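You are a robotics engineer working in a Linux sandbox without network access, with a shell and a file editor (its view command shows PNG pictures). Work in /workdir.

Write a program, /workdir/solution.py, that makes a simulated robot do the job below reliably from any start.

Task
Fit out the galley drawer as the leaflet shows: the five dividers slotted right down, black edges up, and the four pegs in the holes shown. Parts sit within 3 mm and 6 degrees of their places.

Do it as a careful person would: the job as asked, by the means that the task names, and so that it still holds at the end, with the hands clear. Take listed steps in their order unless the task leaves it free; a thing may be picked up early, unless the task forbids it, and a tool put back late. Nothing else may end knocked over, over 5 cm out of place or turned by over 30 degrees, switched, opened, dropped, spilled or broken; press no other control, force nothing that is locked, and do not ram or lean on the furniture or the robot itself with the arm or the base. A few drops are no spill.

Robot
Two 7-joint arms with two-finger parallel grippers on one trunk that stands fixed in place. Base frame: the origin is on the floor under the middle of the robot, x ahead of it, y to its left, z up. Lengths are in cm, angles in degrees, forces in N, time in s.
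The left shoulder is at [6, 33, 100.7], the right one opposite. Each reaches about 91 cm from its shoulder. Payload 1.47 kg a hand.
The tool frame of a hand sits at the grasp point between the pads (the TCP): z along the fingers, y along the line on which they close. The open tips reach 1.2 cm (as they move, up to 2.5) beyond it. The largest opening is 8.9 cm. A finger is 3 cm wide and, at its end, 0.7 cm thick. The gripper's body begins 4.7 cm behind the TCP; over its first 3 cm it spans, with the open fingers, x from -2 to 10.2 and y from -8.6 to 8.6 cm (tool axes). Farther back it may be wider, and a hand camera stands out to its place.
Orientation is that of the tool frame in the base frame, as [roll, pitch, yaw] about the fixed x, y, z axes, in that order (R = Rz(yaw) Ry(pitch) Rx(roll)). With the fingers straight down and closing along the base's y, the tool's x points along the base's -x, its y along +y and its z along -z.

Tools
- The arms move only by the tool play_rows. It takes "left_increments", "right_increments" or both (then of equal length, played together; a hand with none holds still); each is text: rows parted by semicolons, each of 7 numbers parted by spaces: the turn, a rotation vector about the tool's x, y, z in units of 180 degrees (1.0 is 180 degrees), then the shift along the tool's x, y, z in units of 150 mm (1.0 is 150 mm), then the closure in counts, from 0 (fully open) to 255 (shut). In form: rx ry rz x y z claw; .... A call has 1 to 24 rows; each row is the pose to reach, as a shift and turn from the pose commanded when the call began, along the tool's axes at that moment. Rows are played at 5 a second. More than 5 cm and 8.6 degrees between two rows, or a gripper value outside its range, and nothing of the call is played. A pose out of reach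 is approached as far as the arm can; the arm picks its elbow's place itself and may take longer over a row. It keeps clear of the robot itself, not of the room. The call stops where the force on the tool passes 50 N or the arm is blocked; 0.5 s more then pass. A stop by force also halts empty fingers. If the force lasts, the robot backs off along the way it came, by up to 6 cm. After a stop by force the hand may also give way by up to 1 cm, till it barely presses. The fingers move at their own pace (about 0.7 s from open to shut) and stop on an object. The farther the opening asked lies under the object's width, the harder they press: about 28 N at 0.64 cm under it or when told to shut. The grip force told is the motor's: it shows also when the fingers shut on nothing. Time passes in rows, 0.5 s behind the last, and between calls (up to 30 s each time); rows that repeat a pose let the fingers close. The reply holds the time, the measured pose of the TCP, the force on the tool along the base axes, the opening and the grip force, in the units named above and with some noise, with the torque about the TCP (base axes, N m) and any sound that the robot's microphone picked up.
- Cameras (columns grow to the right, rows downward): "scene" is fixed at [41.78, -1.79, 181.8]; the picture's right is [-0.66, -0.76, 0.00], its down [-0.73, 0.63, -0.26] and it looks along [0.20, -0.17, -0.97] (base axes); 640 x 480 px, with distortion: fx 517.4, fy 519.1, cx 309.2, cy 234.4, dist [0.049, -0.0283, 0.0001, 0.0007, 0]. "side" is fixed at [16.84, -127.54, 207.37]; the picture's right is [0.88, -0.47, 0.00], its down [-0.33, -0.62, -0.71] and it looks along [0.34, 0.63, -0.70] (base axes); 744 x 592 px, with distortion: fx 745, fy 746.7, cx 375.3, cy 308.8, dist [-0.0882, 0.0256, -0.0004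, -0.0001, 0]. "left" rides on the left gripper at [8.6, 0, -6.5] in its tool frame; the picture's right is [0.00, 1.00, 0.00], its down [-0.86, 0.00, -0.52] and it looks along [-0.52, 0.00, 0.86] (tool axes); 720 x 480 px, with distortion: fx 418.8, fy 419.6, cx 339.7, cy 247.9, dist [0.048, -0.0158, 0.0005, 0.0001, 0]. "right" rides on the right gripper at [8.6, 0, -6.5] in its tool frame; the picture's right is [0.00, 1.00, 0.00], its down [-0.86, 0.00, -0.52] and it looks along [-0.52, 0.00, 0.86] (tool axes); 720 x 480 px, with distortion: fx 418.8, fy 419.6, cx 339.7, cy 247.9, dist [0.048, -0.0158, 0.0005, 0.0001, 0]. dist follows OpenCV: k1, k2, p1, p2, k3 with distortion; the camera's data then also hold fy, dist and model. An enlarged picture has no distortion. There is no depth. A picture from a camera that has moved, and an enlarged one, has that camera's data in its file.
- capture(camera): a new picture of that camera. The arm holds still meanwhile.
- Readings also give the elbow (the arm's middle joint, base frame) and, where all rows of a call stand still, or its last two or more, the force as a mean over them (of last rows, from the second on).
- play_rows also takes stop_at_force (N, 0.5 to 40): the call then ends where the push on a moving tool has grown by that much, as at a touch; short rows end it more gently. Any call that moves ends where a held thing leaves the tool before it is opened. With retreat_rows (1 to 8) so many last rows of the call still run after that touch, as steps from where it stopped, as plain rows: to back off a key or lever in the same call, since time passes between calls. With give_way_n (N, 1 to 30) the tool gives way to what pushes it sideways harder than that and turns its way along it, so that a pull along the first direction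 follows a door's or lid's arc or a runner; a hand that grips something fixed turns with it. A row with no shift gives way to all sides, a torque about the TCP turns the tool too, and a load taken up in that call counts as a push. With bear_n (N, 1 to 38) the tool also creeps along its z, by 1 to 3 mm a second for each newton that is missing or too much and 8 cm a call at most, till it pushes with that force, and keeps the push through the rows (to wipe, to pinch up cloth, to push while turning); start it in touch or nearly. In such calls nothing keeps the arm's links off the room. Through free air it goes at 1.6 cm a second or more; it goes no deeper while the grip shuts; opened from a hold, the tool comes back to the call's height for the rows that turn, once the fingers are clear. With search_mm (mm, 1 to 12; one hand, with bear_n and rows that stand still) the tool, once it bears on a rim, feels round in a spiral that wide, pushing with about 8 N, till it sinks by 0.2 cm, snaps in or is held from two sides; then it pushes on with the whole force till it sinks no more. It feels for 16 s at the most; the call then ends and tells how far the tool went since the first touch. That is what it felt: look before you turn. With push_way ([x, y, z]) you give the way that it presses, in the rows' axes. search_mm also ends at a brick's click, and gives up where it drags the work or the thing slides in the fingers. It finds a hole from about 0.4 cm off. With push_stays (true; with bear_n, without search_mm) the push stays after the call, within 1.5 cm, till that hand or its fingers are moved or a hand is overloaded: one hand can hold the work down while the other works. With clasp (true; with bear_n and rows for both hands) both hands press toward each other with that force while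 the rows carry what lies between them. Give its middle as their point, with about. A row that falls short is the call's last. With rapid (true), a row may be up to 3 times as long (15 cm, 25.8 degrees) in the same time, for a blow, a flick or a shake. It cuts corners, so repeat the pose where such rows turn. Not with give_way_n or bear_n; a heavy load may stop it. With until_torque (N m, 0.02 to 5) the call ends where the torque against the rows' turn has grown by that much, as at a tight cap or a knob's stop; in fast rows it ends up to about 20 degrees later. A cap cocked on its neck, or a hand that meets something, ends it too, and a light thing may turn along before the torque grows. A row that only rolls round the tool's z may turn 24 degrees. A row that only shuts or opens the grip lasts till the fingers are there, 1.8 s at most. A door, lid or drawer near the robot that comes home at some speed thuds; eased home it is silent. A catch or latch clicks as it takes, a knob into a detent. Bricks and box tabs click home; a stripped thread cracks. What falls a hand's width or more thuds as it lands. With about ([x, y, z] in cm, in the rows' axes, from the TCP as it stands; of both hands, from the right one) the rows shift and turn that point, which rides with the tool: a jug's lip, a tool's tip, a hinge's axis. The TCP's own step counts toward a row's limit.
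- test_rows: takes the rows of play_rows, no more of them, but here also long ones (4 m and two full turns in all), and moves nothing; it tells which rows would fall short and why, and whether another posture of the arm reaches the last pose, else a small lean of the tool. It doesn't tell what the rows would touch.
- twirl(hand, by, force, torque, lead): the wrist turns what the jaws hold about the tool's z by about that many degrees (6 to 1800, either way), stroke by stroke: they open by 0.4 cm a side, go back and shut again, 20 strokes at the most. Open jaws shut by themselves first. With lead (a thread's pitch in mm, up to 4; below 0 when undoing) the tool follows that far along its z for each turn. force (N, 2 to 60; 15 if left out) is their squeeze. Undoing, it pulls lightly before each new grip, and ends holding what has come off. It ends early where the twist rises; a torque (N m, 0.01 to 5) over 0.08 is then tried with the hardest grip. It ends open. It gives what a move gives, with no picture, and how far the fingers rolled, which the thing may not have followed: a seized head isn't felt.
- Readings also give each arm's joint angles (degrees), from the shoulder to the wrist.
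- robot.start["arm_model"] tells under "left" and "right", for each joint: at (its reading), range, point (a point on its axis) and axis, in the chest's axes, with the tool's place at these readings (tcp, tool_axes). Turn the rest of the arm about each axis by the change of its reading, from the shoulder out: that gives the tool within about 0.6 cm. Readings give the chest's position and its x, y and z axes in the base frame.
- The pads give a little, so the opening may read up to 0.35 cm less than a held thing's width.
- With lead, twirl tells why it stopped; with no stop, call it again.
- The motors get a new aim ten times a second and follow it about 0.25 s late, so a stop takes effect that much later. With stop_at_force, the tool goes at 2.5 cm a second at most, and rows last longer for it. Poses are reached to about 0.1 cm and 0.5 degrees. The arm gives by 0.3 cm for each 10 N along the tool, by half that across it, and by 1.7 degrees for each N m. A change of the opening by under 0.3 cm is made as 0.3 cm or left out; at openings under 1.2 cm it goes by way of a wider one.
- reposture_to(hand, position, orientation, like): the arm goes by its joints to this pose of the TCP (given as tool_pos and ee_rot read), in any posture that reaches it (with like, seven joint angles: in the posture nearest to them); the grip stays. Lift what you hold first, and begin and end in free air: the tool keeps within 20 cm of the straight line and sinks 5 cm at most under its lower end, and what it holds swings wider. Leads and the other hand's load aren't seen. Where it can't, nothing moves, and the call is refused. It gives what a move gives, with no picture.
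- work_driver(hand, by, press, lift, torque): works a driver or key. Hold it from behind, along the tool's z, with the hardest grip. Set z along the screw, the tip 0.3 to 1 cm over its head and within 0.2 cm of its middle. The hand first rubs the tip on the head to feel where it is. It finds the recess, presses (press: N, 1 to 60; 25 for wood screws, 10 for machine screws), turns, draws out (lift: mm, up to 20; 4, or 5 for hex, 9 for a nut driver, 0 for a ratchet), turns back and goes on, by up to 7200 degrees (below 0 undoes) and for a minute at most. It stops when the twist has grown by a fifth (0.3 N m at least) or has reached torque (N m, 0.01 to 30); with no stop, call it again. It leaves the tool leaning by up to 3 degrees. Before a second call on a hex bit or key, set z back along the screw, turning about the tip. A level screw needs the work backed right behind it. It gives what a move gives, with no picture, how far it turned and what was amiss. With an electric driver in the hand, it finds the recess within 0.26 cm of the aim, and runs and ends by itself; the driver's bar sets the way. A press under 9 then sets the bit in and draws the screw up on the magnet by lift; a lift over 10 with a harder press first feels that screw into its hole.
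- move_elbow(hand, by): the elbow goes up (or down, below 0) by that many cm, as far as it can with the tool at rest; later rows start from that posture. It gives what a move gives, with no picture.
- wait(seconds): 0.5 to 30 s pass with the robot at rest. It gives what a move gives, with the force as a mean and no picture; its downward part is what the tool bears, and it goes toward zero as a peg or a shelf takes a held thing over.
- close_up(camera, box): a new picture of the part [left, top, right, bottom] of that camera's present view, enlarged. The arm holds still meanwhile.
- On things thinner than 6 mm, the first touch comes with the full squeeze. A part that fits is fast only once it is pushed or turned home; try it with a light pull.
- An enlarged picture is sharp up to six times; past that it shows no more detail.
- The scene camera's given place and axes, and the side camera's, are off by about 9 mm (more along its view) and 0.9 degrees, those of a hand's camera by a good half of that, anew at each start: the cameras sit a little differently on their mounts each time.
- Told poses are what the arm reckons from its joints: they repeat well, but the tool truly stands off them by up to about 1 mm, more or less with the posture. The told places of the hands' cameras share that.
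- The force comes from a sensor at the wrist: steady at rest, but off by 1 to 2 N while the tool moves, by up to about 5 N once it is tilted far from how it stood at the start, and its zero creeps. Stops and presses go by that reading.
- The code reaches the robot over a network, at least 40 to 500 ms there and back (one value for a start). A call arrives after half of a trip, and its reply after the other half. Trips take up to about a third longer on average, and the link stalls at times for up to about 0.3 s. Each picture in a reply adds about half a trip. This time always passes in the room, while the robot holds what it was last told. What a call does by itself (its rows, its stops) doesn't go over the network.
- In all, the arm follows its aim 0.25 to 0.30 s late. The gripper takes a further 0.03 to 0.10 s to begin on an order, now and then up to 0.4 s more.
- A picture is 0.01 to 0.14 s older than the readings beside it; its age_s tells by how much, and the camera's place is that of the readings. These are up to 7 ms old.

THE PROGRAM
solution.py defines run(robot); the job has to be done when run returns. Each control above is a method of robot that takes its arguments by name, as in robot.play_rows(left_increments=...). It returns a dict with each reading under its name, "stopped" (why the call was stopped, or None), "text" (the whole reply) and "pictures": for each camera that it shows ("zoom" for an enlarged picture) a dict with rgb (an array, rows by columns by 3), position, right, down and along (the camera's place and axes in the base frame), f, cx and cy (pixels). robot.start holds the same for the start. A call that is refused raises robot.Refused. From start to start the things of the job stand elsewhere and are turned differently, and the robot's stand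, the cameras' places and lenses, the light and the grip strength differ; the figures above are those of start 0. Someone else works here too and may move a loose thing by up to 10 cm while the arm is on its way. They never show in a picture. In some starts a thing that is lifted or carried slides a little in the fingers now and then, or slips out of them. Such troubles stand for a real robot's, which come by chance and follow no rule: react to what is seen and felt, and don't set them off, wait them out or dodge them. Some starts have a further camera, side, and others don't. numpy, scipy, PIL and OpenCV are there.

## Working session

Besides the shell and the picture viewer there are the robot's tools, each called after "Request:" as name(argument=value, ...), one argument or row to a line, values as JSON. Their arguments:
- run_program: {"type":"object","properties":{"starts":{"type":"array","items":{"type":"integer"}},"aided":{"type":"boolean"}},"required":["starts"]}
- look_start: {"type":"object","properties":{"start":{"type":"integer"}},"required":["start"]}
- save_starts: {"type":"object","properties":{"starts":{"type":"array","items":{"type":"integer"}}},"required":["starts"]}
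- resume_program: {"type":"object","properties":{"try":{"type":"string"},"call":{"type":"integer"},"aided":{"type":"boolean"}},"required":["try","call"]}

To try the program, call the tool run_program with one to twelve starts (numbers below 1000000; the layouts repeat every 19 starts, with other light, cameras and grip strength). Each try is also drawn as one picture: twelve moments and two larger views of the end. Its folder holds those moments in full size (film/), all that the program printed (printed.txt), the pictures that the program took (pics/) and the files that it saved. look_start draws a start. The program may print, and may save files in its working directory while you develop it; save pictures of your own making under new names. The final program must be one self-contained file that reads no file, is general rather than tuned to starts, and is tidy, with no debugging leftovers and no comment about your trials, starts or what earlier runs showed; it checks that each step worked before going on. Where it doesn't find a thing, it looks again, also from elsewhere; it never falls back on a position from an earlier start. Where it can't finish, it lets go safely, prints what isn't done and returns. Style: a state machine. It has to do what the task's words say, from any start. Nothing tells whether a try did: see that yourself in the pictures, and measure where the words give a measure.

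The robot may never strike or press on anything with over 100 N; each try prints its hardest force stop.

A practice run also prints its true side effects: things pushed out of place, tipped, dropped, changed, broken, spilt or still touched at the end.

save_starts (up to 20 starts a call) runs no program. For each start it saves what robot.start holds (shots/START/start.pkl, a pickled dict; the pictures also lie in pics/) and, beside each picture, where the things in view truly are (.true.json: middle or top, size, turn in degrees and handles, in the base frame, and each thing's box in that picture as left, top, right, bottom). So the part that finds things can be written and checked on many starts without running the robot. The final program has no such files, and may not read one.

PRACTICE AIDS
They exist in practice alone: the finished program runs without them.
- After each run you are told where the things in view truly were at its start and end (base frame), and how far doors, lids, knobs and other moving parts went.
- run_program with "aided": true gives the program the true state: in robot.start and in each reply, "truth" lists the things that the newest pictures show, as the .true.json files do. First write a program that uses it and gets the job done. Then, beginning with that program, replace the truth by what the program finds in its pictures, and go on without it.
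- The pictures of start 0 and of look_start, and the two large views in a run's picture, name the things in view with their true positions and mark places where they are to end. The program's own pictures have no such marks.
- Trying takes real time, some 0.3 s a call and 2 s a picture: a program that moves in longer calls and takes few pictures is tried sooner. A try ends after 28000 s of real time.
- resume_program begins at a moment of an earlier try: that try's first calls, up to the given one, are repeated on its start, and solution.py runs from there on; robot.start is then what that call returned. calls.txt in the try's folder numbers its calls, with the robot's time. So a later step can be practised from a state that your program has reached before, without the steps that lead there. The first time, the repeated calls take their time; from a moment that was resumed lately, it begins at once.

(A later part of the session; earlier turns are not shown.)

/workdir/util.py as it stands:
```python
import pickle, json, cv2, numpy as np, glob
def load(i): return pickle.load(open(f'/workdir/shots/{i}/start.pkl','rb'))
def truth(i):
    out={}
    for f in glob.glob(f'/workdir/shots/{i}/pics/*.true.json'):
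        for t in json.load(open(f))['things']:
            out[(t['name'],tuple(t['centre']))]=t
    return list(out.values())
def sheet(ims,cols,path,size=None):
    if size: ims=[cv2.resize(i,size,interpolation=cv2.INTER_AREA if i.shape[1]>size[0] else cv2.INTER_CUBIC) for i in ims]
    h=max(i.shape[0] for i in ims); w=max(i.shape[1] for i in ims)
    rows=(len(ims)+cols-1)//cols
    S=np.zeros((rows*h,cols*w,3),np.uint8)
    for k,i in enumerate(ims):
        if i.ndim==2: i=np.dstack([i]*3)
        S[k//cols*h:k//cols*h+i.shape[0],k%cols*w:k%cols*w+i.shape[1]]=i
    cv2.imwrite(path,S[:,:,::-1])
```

View /workdir/tmp/a.png

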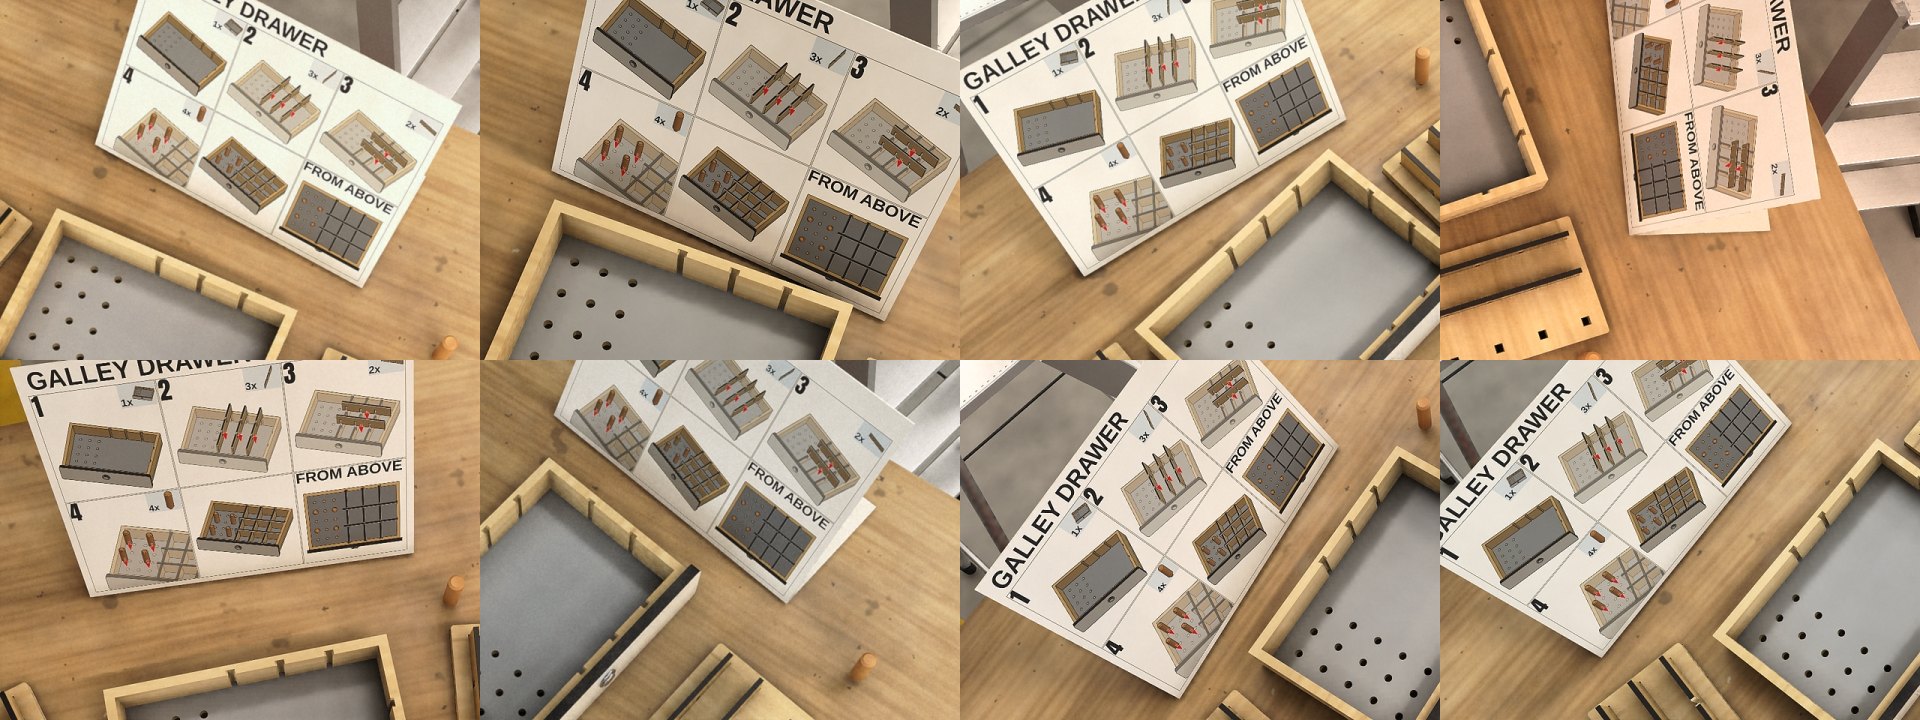

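View /workdir/tmp/b.png

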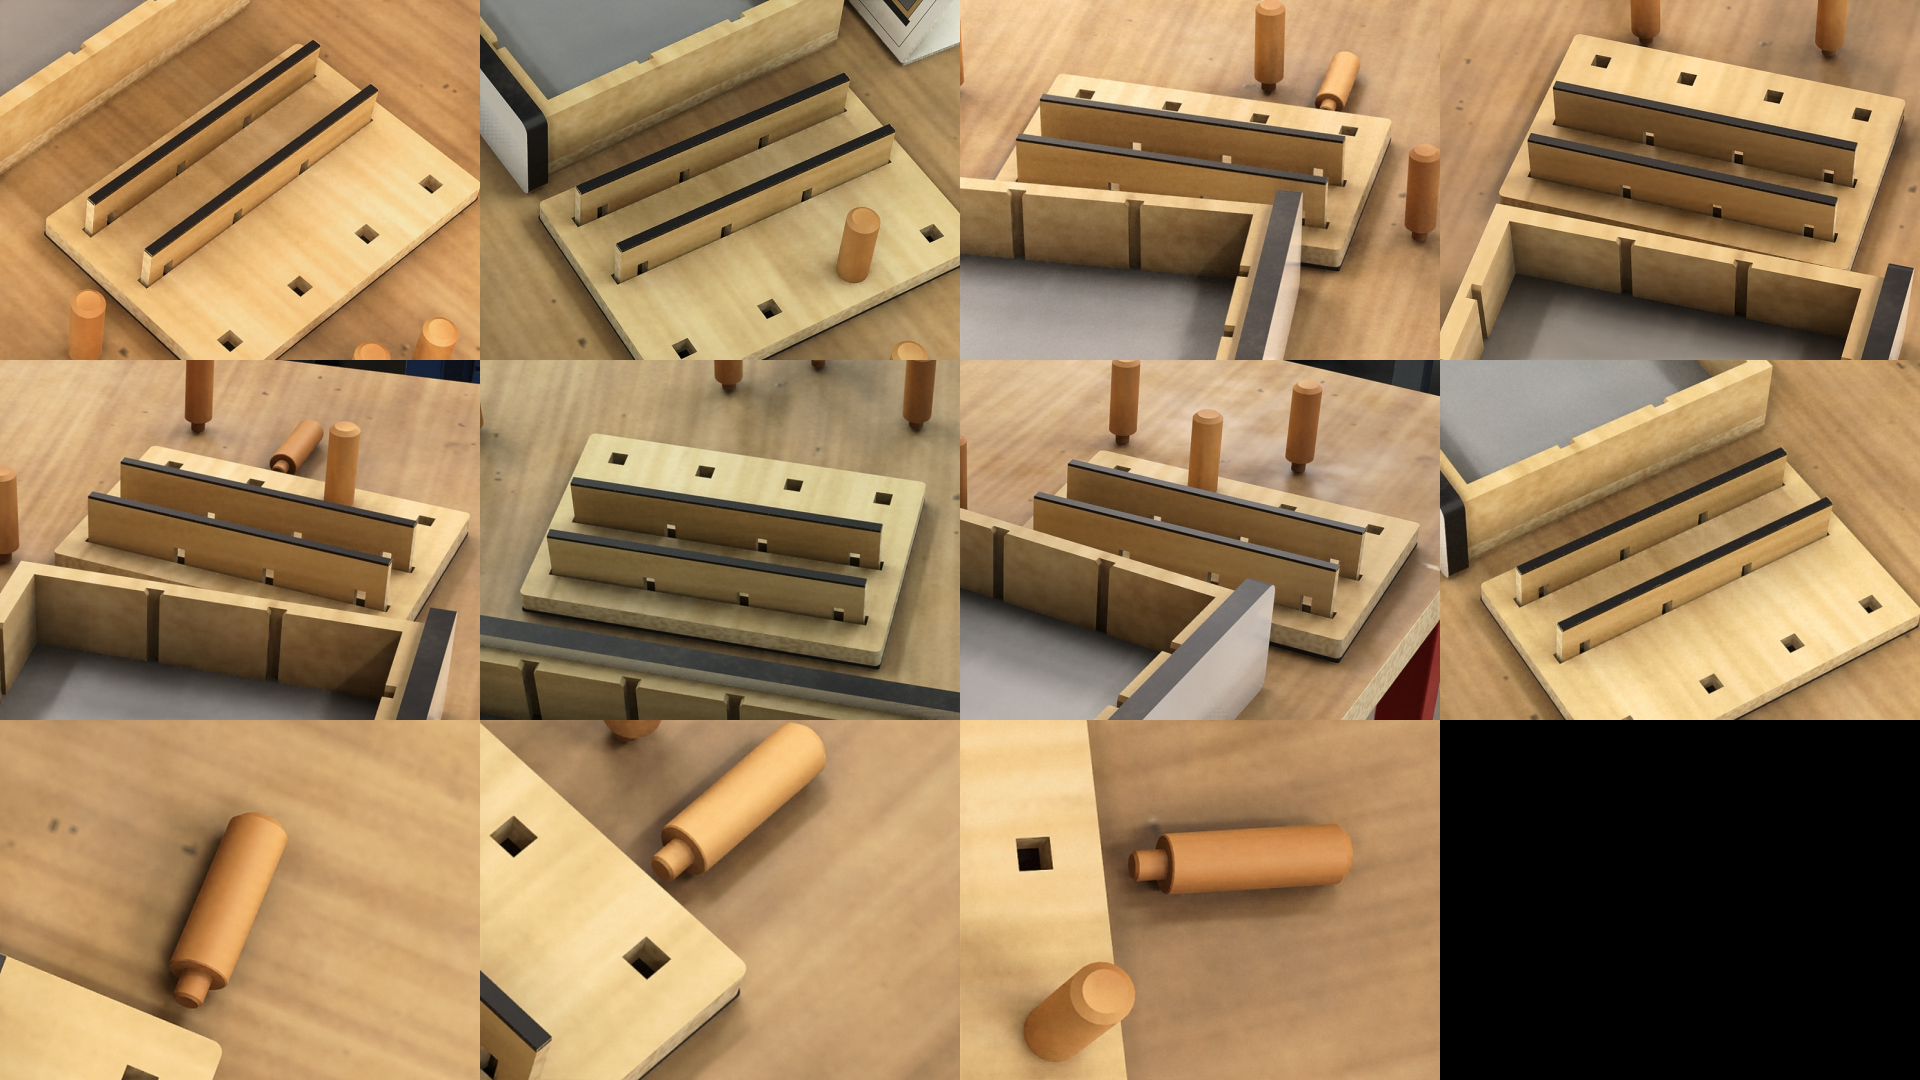

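```bash
cd /workdir; mkdir -p src; cat > src/x_base.py <<'E'
import numpy as np, cv2, pickle, time
from scipy.spatial.transform import Rotation as Rot
def pose(R=None,p=None):
    T=np.eye(4)
    if R is not None: T[:3,:3]=R
    if p is not None: T[:3,3]=p
    return T
def inv(T):
    return pose(T[:3,:3].T,-T[:3,:3].T@T[:3,3])
def toolR(head,tilt,roll=0):
    """head: compass heading the fingers lean to; tilt from straight down; camera on the upper side"""
    R0=np.diag([1.,-1,-1])
    return (Rot.from_euler('z',head,degrees=True)*Rot.from_euler('y',-tilt,degrees=True)).as_matrix()@R0@Rot.from_euler('z',roll,degrees=True).as_matrix()
class X:
    def __init__(s,robot):
        s.r=robot; s.s=dict(robot.start); s.claw={'left':0,'right':0}; s.pics=[]
    def T(s,h): return pose(Rot.from_euler('xyz',s.s[h+'_ee_rot'],degrees=True).as_matrix(),s.s[h+'_tool_pos'])
    def upd(s,r):
        s.s.update({k:v for k,v in r.items() if k!='pictures'}); return r
    def rows(s,h,T1,step=4.5,ang=8,claw=None,T0=None):
        T0=s.T(h) if T0 is None else T0
        D=inv(T0)@T1; rv=Rot.from_matrix(D[:3,:3]).as_rotvec(degrees=True)
        n=max(1,int(np.ceil(max(np.linalg.norm(D[:3,3])/step,np.linalg.norm(rv)/ang))))
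        c=s.claw[h] if claw is None else claw
        return n,[np.r_[rv/180*k/n,D[:3,3]/15*k/n,c] for k in range(1,min(n,24)+1)]
    def txt(s,rows): return ';'.join(' '.join('%.5f'%x for x in r[:6])+' %d'%r[6] for r in rows)
    def go(s,h,T1,step=4.5,ang=8,**kw):
        for _ in range(20):
            n,rows=s.rows(h,T1,step,ang)
            r=s.upd(s.r.play_rows(**{h+'_increments':s.txt(rows)},**kw))
            if n<=24 or r['stopped']: break
        E=inv(T1)@s.T(h)
        print('go',h,'t',r['time_s'],r['stopped'],'err',(s.T(h)[:3,3]-T1[:3,3]).round(2),np.degrees(Rot.from_matrix(E[:3,:3]).magnitude()).round(1),'q',r[h+'_joint angles'],'F',r[h+'_ft_force'])
        return r
    def grip(s,h,c):
        s.claw[h]=c
        r=s.upd(s.r.play_rows(**{h+'_increments':'0 0 0 0 0 0 %d'%c}))
        print('grip',h,c,r[h+'_grip_width'],r[h+'_grip_force'],r[h+'_ft_force'],r['stopped']); return r
    def snap(s,cam,box=None,tag=''):
        r=s.r.capture(camera=cam) if box is None else s.r.close_up(camera=cam,box=[int(b) for b in box])
        p=dict(list(r['pictures'].values())[0]); p['cam']=cam; p['tag']=tag; p['truth']=r.get('truth')
        for h in ('left','right'): p[h+'_T']=s.T(h); p[h+'_q']=s.s[h+'_joint angles']; p[h+'_w']=s.s[h+'_grip_width']
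        s.pics.append(p); return p
    def zoom(s,cam,P,half,tag=''):
        p=s.r.start['pictures'][cam]
        d=np.array(P)-p['position']; z=d@p['along']
        u,v=p['f']*(d@p['right'])/z+p['cx'], p['f']*(d@p['down'])/z+p['cy']; r=half*p['f']/z
        H,W=p['rgb'].shape[:2]
        return s.snap(cam,[max(0,u-r),max(0,v-r),min(W,u+r),min(H,v+r)],tag)
    def save(s): pickle.dump(s.pics,open('pics.pkl','wb'))
    def true(s,name): return [t for t in s.s['truth'] if t['name']==name]
def camlook(P,head,tilt,dist,roll=0):
    R=toolR(head,tilt,roll); a=R@np.array([-.52,0,.854]); c=np.array(P)-dist*a
    return pose(R,c-R@np.array([8.6,0,-6.5]))
E
cat > src/e1.py <<'E'
def run(robot):
    x=X(robot)
    d=np.array(x.true('galley drawer')[0]['centre']); d[2]=77
    cr=np.mean([t['centre'] for t in x.true('cross divider')],0); cb=np.mean([t['centre'] for t in x.true('comb divider')],0)
    x.zoom('scene',d,20,'drawer')
    x.go('right',pose(x.T('right')[:3,:3],[40,-45,108]))
    T=x.T('left'); x.go('left',pose(toolR(90,0),[45,25,108])); x.go('left',pose(toolR(0,20),[50,25,108]))
    for P,head,tilt,dist in [(d,-25,31,36),(d,0,50,32),(d,-60,50,32),(d,-90,55,32),(d+[-4,8,0],-20,25,22),(d+[0,-6,0],-30,55,24),(d+[-8,0,0],-40,20,24),(d+[4,0,0],-10,65,22)]:
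        x.go('left',camlook(P,head,tilt,dist)); x.snap('left',tag='drawer')
    x.snap('left',[240,100,480,260],'drawer')
    for P,head,tilt,dist in [(cr,0,31,30),(cr,-60,70,24),(cr,60,70,24),(cr,0,65,24)]:
        x.go('left',camlook(P,head,tilt,dist)); x.snap('left',tag='cross')
    x.zoom('side',x.T('left')[:3,3]-x.T('left')[:3,2]*10,22,'hand'); x.zoom('scene',x.T('left')[:3,3]-x.T('left')[:3,2]*10,22,'hand')
    x.go('left',pose(toolR(0,20),[45,45,108]))
    x.go('right',pose(toolR(-90,0),[45,-35,108])); x.go('right',pose(toolR(0,20),[50,-30,108]))
    for P,head,tilt,dist in [(cb,0,31,30),(cb,60,70,24),(cb,-50,70,24),(d,25,31,36),(d,60,50,32),(d+[0,-8,0],90,55,24),(d+[-4,0,0],0,45,26)]:
        x.go('right',camlook(P,head,tilt,dist)); x.snap('right',tag='comb' if P is cb else 'drawer')
    x.save()
E
cat src/x_base.py src/e1.py > solution.py
```

```text
(no output)
```

Request:
run_program(
  starts=[9],
  aided=true,
)

```text
start 9: the program ran to its end; ended at 58 s after 48 calls; force stops 0; side effects: none; picture: runs/004_start9/film.png
truly, at the start (base frame, cm): galley drawer middle [67.8, -2.7, 77.9], turned -91.0 degrees; cross divider middle [70.3, 33.3, 76.9], turned 16.0 degrees; cross divider middle [71.7, 28.5, 76.9], turned 16.0 degrees; cross divider middle [73.0, 23.7, 76.9], turned 16.0 degrees; comb divider middle [69.8, -29.5, 76.9], turned -9.0 degrees; comb divider middle [69.0, -34.5, 76.9], turned -9.0 degrees; bowl peg middle [77.3, -50.9, 77.5], turned 48.0 degrees; bowl peg middle [65.1, -40.2, 78.3], turned -99.0 degrees; bowl peg middle [69.5, -47.9, 75.0], turned 171.0 degrees; bowl peg middle [85.1, -29.8, 77.5], turned 46.0 degrees; parts board middle [71.7, 28.5, 74.9], turned -74.0 degrees
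truly, at the end (base frame, cm): galley drawer middle [67.8, -2.7, 77.9], turned -91.0 degrees; cross divider middle [70.3, 33.3, 76.9], turned 16.0 degrees; cross divider middle [71.7, 28.5, 76.9], turned 16.0 degrees; cross divider middle [73.0, 23.7, 76.9], turned 16.0 degrees; comb divider middle [69.8, -29.5, 76.9], turned -9.0 degrees; comb divider middle [69.0, -34.5, 76.9], turned -9.0 degrees; bowl peg middle [77.3, -50.9, 77.5], turned 48.0 degrees; bowl peg middle [65.1, -40.2, 78.3], turned -99.0 degrees; bowl peg middle [69.5, -47.9, 75.0], turned 171.0 degrees; bowl peg middle [85.1, -29.8, 77.5], turned 46.0 degrees; parts board middle [71.7, 28.5, 74.9], turned -74.0 degrees; parts board middle [68.9, -35.0, 74.9], turned -99.0 degrees
None err [-11.89  25.07  10.73] 111.7 q [157.0, -99.2, -26.0, 104.4, -81.2, 154.0, -175.4] F [0.0, -0.1, 0.3]
go left t 10.3 None err [-17.29  15.73  10.73] 165.0 q [157.0, -99.2, -26.0, 104.4, -81.2, 154.0, -175.4] F [0.0, 0.0, 0.3]
go left t 15.4 None err [0.11 0.15 0.01] 0.2 q [140.1, -100.5, -70.4, 83.0, -61.4, 71.6, -51.1] F [0.4, 1.1, -0.3]
go left t 18.0 None err [ 0.03  0.   -0.07] 0.3 q [140.9, -73.1, -87.5, 109.1, -93.4, 71.3, 54.1] F [0.4, 0.7, -0.5]
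go left t 19.5 None err [-0.14 -0.1   0.11] 0.2 q [144.9, -78.4, -95.7, 118.5, -136.3, 53.3, 75.9] F [-0.8, 0.3, -0.5]
go left t 21.1 None err [ 0.08 -0.   -0.03] 0.5 q [153.1, -71.2, -87.8, 98.3, -81.5, 72.4, 33.1] F [0.0, 0.3, -0.5]
go left t 23.2 None err [-0.01  0.03  0.04] 0.3 q [151.4, -72.0, -104.8, 120.5, -151.4, 70.5, 105.2] F [-0.9, 0.1, -0.7]
go left t 25.5 None err [-0.11  0.    0.04] 0.3 q [115.9, -66.0, -82.7, 109.3, -88.4, 67.8, 51.3] F [-0.8, -0.4, -0.4]
go left t 28.1 None err [0.01 0.13 0.01] 0.5 q [92.9, -110.1, -91.0, 105.8, -52.2, 47.4, -63.6] F [-0.1, 0.7, -0.4]
go left t 32.1 None err [-0.05  0.   -0.04] 0.4 q [165.8, -93.6, -92.7, 94.9, -152.0, 135.7, 115.8] F [-0.8, -0.8, -0.3]
go left t 34.6 None err [ 0.02 -0.06  0.05] 0.4 q [97.9, -78.8, -98.9, 142.9, -159.0, 57.1, 91.0] F [-0.8, -0.5, -0.4]
go left t 36.8 None err [ 0.02 -0.01 -0.04] 0.4 q [65.5, -67.0, -49.5, 127.3, -55.0, 85.5, 26.2] F [-0.2, -0.4, -0.3]
go right t 39.9 None err [-1.68 -3.42  0.04] 30.1 q [133.7, -99.7, -23.4, 107.2, -74.9, 155.7, -175.6] F [-0.4, 0.3, 0.2]
go right t 40.7 None err [-6.68 -8.41  0.04] 121.1 q [133.7, -99.7, -23.4, 107.2, -74.9, 155.7, -175.6] F [-0.4, 0.5, 0.3]
go right t 41.5 None err [-22.23  -6.41  11.15] 122.5 q [133.7, -99.7, -23.4, 107.2, -74.9, 155.7, -175.6] F [-0.4, 0.3, 0.3]
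go right t 46.9 None err [-0.08 -0.15 -0.  ] 0.3 q [87.8, -109.0, -91.3, 106.3, -48.1, 51.6, -67.7] F [-0.7, 0.3, 0.2]
go right t 50.1 None err [ 0.26 -2.32 -0.02] 13.2 q [175.2, -64.0, -132.3, 106.2, 55.7, -94.8, -38.7] F [-0.7, 0.3, 0.9]
go right t 52.6 None err [-0.24 -1.92 -1.69] 6.4 q [175.3, -62.4, -89.3, 64.8, 90.8, -77.7, -137.2] F [-0.2, 0.2, 0.4]
go right t 54.4 None err [0.18 0.46 0.45] 4.3 q [144.2, -84.4, -68.0, 93.7, 93.9, -63.1, -175.2] F [-0.4, 0.4, 0.2]
go right t 55.3 None err [-5.18  8.36  8.77] 34.9 q [144.2, -84.3, -68.1, 93.7, 93.9, -63.1, -175.1] F [-0.3, 0.2, 0.2]
go right t 57.5 None err [-0.03  0.03  0.01] 0.3 q [175.3, -67.0, -96.3, 103.3, 66.3, -85.9, -78.9] F [-0.2, 0.4, 0.7]
```

```bash
cd /workdir; python3 -c "
from util import *
P=pickle.load(open('runs/004_start9/pics.pkl','rb'))
ims=[]
for k,p in enumerate(P):
    im=p['rgb'].copy(); cv2.putText(im,str(k),(5,25),0,1,(255,0,255),2); ims.append(im)
sheet([ims[k] for k in (0,2,3,4,5,6,7,8,9)],3,'tmp/a.png',(660,440))
sheet([ims[k] for k in (10,11,12,14,15,16,17,18,22)],3,'tmp/b.png',(660,440))
"
```

```text
(no output)
```

View /workdir/tmp/a.png

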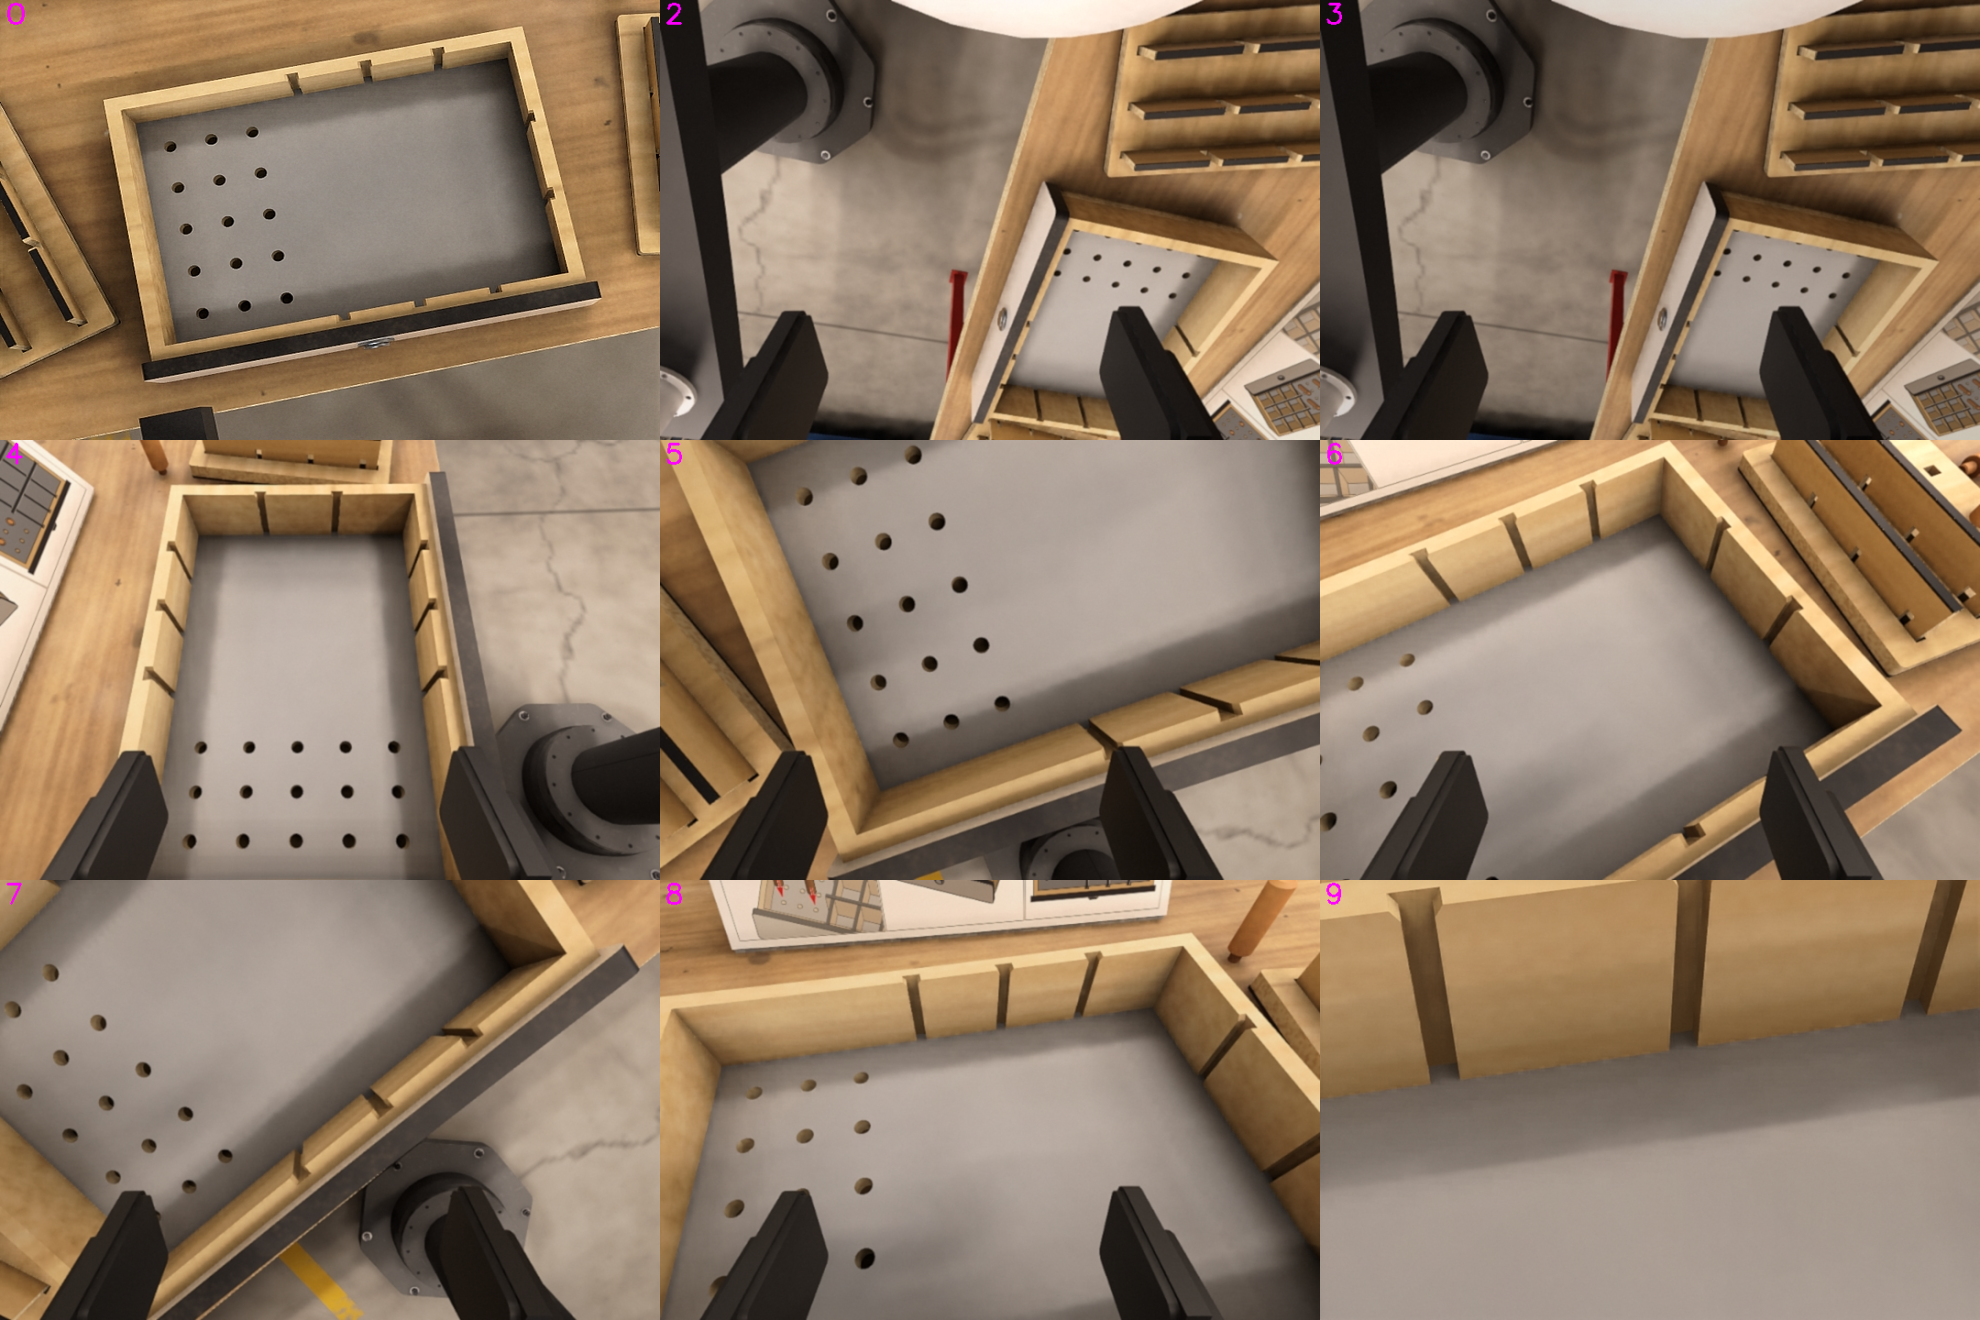

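View /workdir/tmp/b.png

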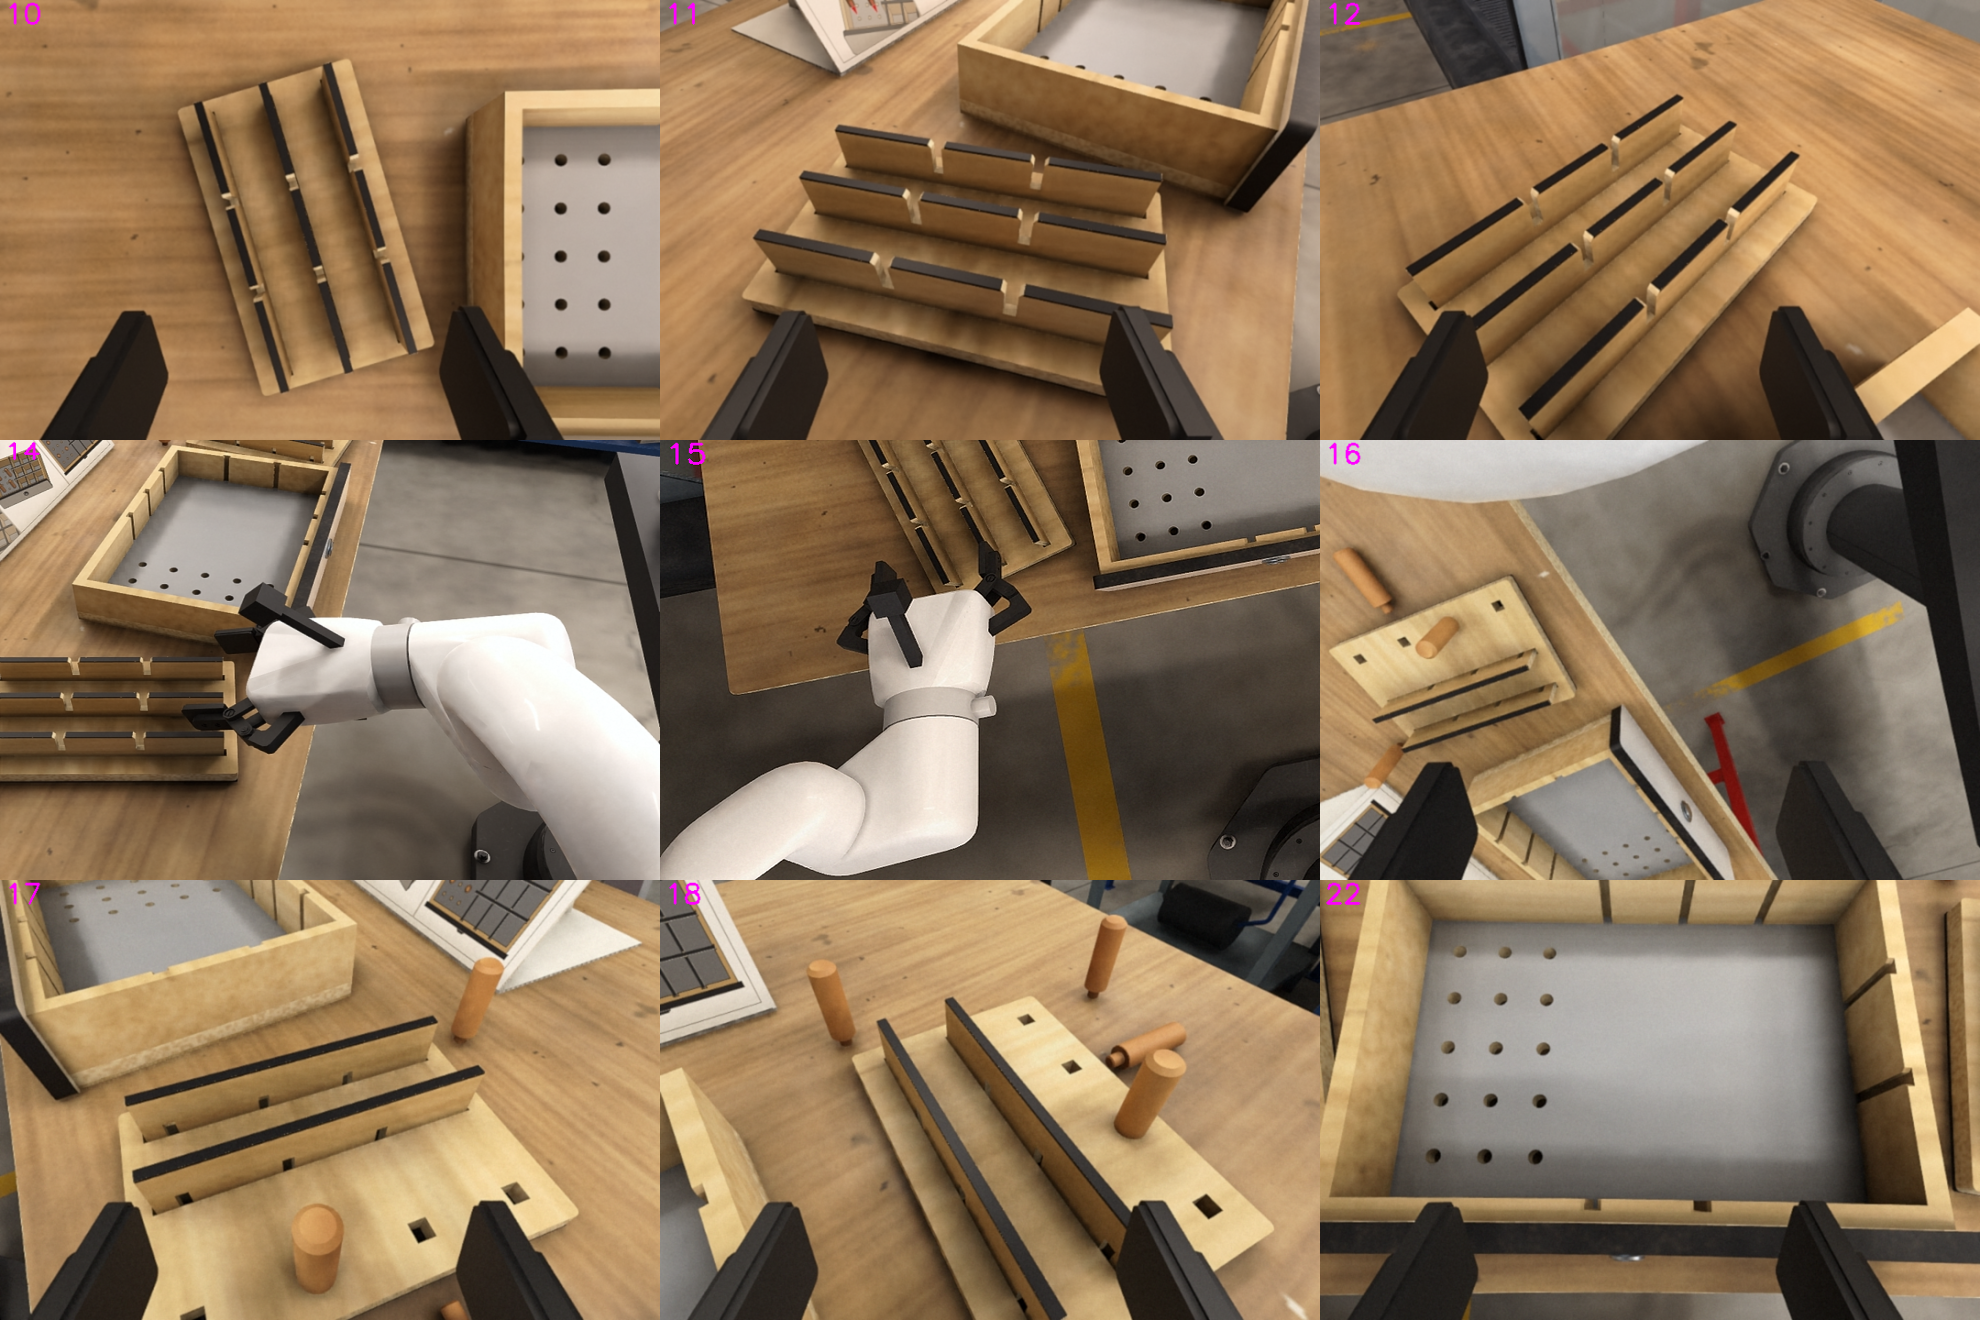

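```bash
cd /workdir; cat > src/m_fit.py <<'E'
import numpy as np, cv2, pickle
from scipy.spatial.transform import Rotation as Rot
from scipy.ndimage import map_coordinates, gaussian_filter1d
exec(open('/workdir/src/x_base.py').read())
def twist(x): return pose(Rot.from_rotvec(x[3:6],degrees=True).as_matrix(),x[:3])
def flat(x,y,z,yaw): return pose(Rot.from_euler('z',yaw,degrees=True).as_matrix(),[x,y,z])
def app(T,P): return P@T[:3,:3].T+T[:3,3]
class View:
    def __init__(s,p):
        s.cam=p['cam']; s.rgb=p['rgb']; s.p=p
        s.told=pose(Rot.from_matrix(np.column_stack([p['right'],p['down'],p['along']])).as_matrix(),p['position'])
        s.f=np.array([p['f'],p.get('fy',p['f'])]); s.c=np.array([p['cx'],p['cy']]); s.d=np.array(p.get('dist',np.zeros(5)))
        I=s.rgb.astype(np.float32)
        s.ch={'lum':I.mean(2)/255,'blue':I[...,2]/255,'red':I[...,0]/255,'warm':np.log((cv2.GaussianBlur(I[...,0],(0,0),.7)+10)/(cv2.GaussianBlur(I[...,2],(0,0),.7)+10))/3,'org':np.log((cv2.GaussianBlur(I[...,0],(0,0),.7)+10)/(cv2.GaussianBlur(I[...,1],(0,0),.7)+10))}
    def proj(s,C,P,fs=1,off=0):
        Q=(P-C[:3,3])@C[:3,:3]; z=np.maximum(Q[:,2],1e-3); x,y=Q[:,0]/z,Q[:,1]/z; r=np.minimum(x*x+y*y,2)
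        k1,k2,p1,p2,k3=s.d; g=1+r*(k1+r*(k2+r*k3))
        return np.stack([x*g+2*p1*x*y+p2*(r+2*x*x),y*g+p1*(r+2*y*y)+2*p2*x*y],1)*s.f*fs+s.c+off
def hidden(o,P,boxes):
    h=np.zeros(len(P),bool)
    d=o-P; d=np.where(abs(d)<1e-9,1e-9,d)
    for lo,hi in boxes:
        a=(np.array(lo)+.03-P)/d; b=(np.array(hi)-.03-P)/d
        t0=np.minimum(a,b).max(1); t1=np.maximum(a,b).min(1); h|=(t0<t1)&(t1>0)&(t0<1)
    return h
class Ed:
    def __init__(s): s.P=[];s.T=[];s.N=[];s.K=[];s.G=[]
    def line(s,a,b,up,ch,n,grp=''):
        a,b=np.array(a,float),np.array(b,float)
        for t in (np.arange(n)+.5)/n: s.P.append(a+(b-a)*t); s.T.append((b-a)/np.linalg.norm(b-a)); s.N.append(up); s.K.append(ch); s.G.append(grp)
    def circ(s,c,r,sg,ch,n,grp=''):
        for a in np.arange(n)*2*np.pi/n:
            u=np.array([np.cos(a),np.sin(a),0]); s.P.append(np.array(c)+r*u); s.T.append([-u[1],u[0],0]); s.N.append(sg*u); s.K.append(ch); s.G.append(grp)
    def done(s):
        for k in 'PTNKG': setattr(s,k,np.array(getattr(s,k)))
        return s
def search(v,C,T,E,boxes,R,fs=1,off=0):
    P=app(T,E.P); uv=v.proj(C,P,fs,off); t=v.proj(C,app(T,E.P+.01*E.T),fs,off)-uv; m=v.proj(C,app(T,E.P+.01*E.N),fs,off)-uv
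    t/=np.linalg.norm(t,axis=1)[:,None]+1e-12; n=np.stack([-t[:,1],t[:,0]],1); n*=np.sign((n*m).sum(1))[:,None]
    H,W=v.rgb.shape[:2]; ok=(uv[:,0]>5)&(uv[:,0]<W-6)&(uv[:,1]>5)&(uv[:,1]<H-6)&(((P-C[:3,3])@C[:3,2])>3)
    ok&=~hidden(app(inv(T),C[:3,3][None])[0],E.P,boxes)
    if v.cam in('left','right') and v.f[0]<600:
        x=(uv-v.c)/v.f; ok&=~((x[:,1]>.19)&(abs(x[:,0])>.33)&(abs(x[:,0])<.8))
    o=np.arange(-R-2,R+2.01,.5); res=np.zeros(len(P)); st=np.zeros(len(P))
    for ch in set(E.K):
        i=np.where(ok&(E.K==ch))[0]
        if not len(i): continue
        pr=0
        for a in(-1,0,1):
            q=uv[i,None]+o[None,:,None]*n[i,None]+a*t[i,None]
            pr=pr+map_coordinates(v.ch[ch],[q[...,1],q[...,0]],order=1,mode='nearest')/3
        g=gaussian_filter1d(pr,1.6,axis=1,order=1)*2
        w=g*np.exp(-.5*(o/R)**2); k=w[:,3:-3].argmax(1)+3; a=np.arange(len(i))
        for _ in range(2): k=np.clip(k+(g[a,k+1]>g[a,k])*1-(g[a,k-1]>g[a,k])*1,2,len(o)-3)
        l,c,r=g[a,k-1],g[a,k],g[a,k+1]
        res[i]=o[k]+.5*np.clip(.5*(l-r)/np.minimum(l-2*c+r,-1e-9),-1,1); st[i]=c
    ok&=st>.008; i=np.where(ok)[0]
    return i,uv[i]+res[i,None]*n[i],n[i]
def ba(views,objs,X,sig,Rs=(14,8,5,3,2,2),verbose=True):
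    """objs: name->(posefn(X),modelfn(X)); X dict name->value"""
    keys=list(sig); x0=np.array([X[k] for k in keys]); S=np.array([sig[k] for k in keys])
    def cam(X,j,v): return v.told@twist(np.array([X.get(f'v{j}_{k}',0) for k in range(6)]))@twist(np.array([X.get(f'{v.cam}{k}',0) for k in range(6)]))
    def intr(X,v): return 1+X.get(v.cam+'f',0),(X.get('zoff',0) if not v.d.any() else 0)
    for R in Rs:
        M={n:(o[0](X),)+o[1](X) for n,o in objs.items()}
        obs=[]
        for j,v in enumerate(views):
            for n,(T,E,B) in M.items():
                i,uv,nn=search(v,cam(X,j,v),T,E,B,R*(1 if v.f[0]<1000 else 1.5),*intr(X,v))
                if len(i)>10: obs.append((j,n,i,uv,nn))
        def res(X,M):
            Cs=[cam(X,j,v) for j,v in enumerate(views)]
            return np.concatenate([((views[j].proj(Cs[j],app(M[n][0],M[n][1].P[i]),*intr(X,views[j]))-uv)*nn).sum(1) for j,n,i,uv,nn in obs])
        r=res(X,M); J=np.zeros((len(r),len(keys)))
        for a,k in enumerate(keys):
            Y=dict(X); Y[k]+=1e-4
            isv=k[0]=='v' and k[1].isdigit() or k.rstrip('012345f') in('left','right','scene','side')
            J[:,a]=(res(Y,M if isv else {n:(o[0](Y),)+o[1](Y) for n,o in objs.items()})-r)/1e-4
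        x=np.array([X[k] for k in keys]); dx=np.zeros(len(keys))
        for it in range(8):
            e=r+J@dx; c=max(R/(3 if it<4 else 5),.4); w=1/(1+(e/c)**2)**1.5/.5**2
            A=J.T@(J*w[:,None])+np.diag(1/S**2); dx=-np.linalg.solve(A,J.T@(w*r)+(x-x0)/S**2)
        for k,val in zip(keys,x+dx): X[k]=val
        e=r+J@dx
    if verbose: print('med',np.median(abs(e)).round(3),len(e))
    return X,dict(zip(keys,np.sqrt(np.diag(np.linalg.inv(A))))),cam,intr,obs,e
def draw(v,C,items,sc=1,fs=1):
    im=cv2.resize(v.rgb,None,fx=sc,fy=sc,interpolation=cv2.INTER_CUBIC)
    for T,E,B in items:
        ok=~hidden(app(inv(T),C[:3,3][None])[0],E.P,B)
        for u in v.proj(C,app(T,E.P[ok]),fs):
            if abs(u).max()<3000: cv2.circle(im,(int(round((u[0]+.5)*sc-.5)),int(round((u[1]+.5)*sc-.5))),1,(0,255,255),-1)
    return im
def drawer_model(X):
    A,B,a,b,H,F=X['A'],X['B'],X['a'],X['b'],X['H'],X['F']; E=Ed()
    for i in range(3):
        for j in range(-2,3): E.circ([X['hu']+i*X['du'],j*X['dv'],F],X['hr'],1,'blue',10,'hole')
    for sg in(-1,1):
        E.line([-a+1,sg*b,F],[a-1,sg*b,F],[0,sg,.3],'warm',24,'floor'); E.line([sg*a,-b+1,F],[sg*a,b-1,F],[sg,0,.3],'warm',16,'floor')
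        E.line([-a+1,sg*b,H],[a-1,sg*b,H],[0,sg,0],'red',24,'in'); E.line([sg*a,-b+1,H],[sg*a,b-1,H],[sg,0,0],'red',16,'in')
        E.line([sg*A,-B+1,H],[sg*A,B-1,H],[-sg,0,0],'red',16,'out')
    E.line([-A+1,B,H],[A-1,B,H],[0,-1,0],'red',24,'out')
    E.line([-16,-X['p0'],X['PH']],[16,-X['p0'],X['PH']],[0,1,0],'lum',20,'panel'); E.line([-16,-X['p1'],X['PH']],[16,-X['p1'],X['PH']],[0,-1,0],'lum',20,'panel')
    for k in range(3):
        for sg in(-1,1):
            for e in(-1,1):
                u=X['g0']+k*X['gd']+e*X['gw']/2; E.line([u,sg*b,F+.5],[u,sg*b,H-1],[e,0,0],'red',6,'groove')
    for sg in(-1,1):
        for e in(-1,1):
            u=sg*X['ev']+e*X['gw']/2; E.line([a,u,F+.5],[a,u,H-1],[0,e,0],'red',6,'groove')
    return E.done(),[([-A,b,0],[A,B,H]),([-A,-B,0],[A,-b,H]),([a,-B,0],[A,B,H]),([-A,-B,0],[-a,B,H]),([-18,-X['p1'],0],[18,-X['p0'],X['PH']])]
E
cat > tmp/m1.py <<'E'
exec(open('/workdir/src/m_fit.py').read())
from util import sheet
P=pickle.load(open('runs/004_start9/pics.pkl','rb'))
V=[View(P[k]) for k in (0,4,5,6,7,8,22,20,19)]
X=dict(A=17,B=12,a=15.8,b=10.8,H=7,F=1.5,hu=-13.4,du=3.5,dv=4,hr=.55,p0=12,p1=13.5,PH=7.8,g0=-2,gd=6,gw=.75,ev=3.6,x=68.85,y=-2.7,z=74,yaw=-91)
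T=flat(X['x'],X['y'],X['z'],X['yaw'])
sheet([draw(v,v.told,[(T,)+drawer_model(X)]) for v in V[:6]],3,'tmp/a.png',(660,440))
E
PYTHONPATH=. python3 tmp/m1.py
```

```text
Traceback (most recent call last):
  File "/workdir/tmp/m1.py", line 1, in <module>
    exec(open('/workdir/src/m_fit.py').read())
    ~~~~^^^^^^^^^^^^^^^^^^^^^^^^^^^^^^^^^^^^^^
  File "<string>", line 1, in <module>
ModuleNotFoundError: No module named 'cv2'
```

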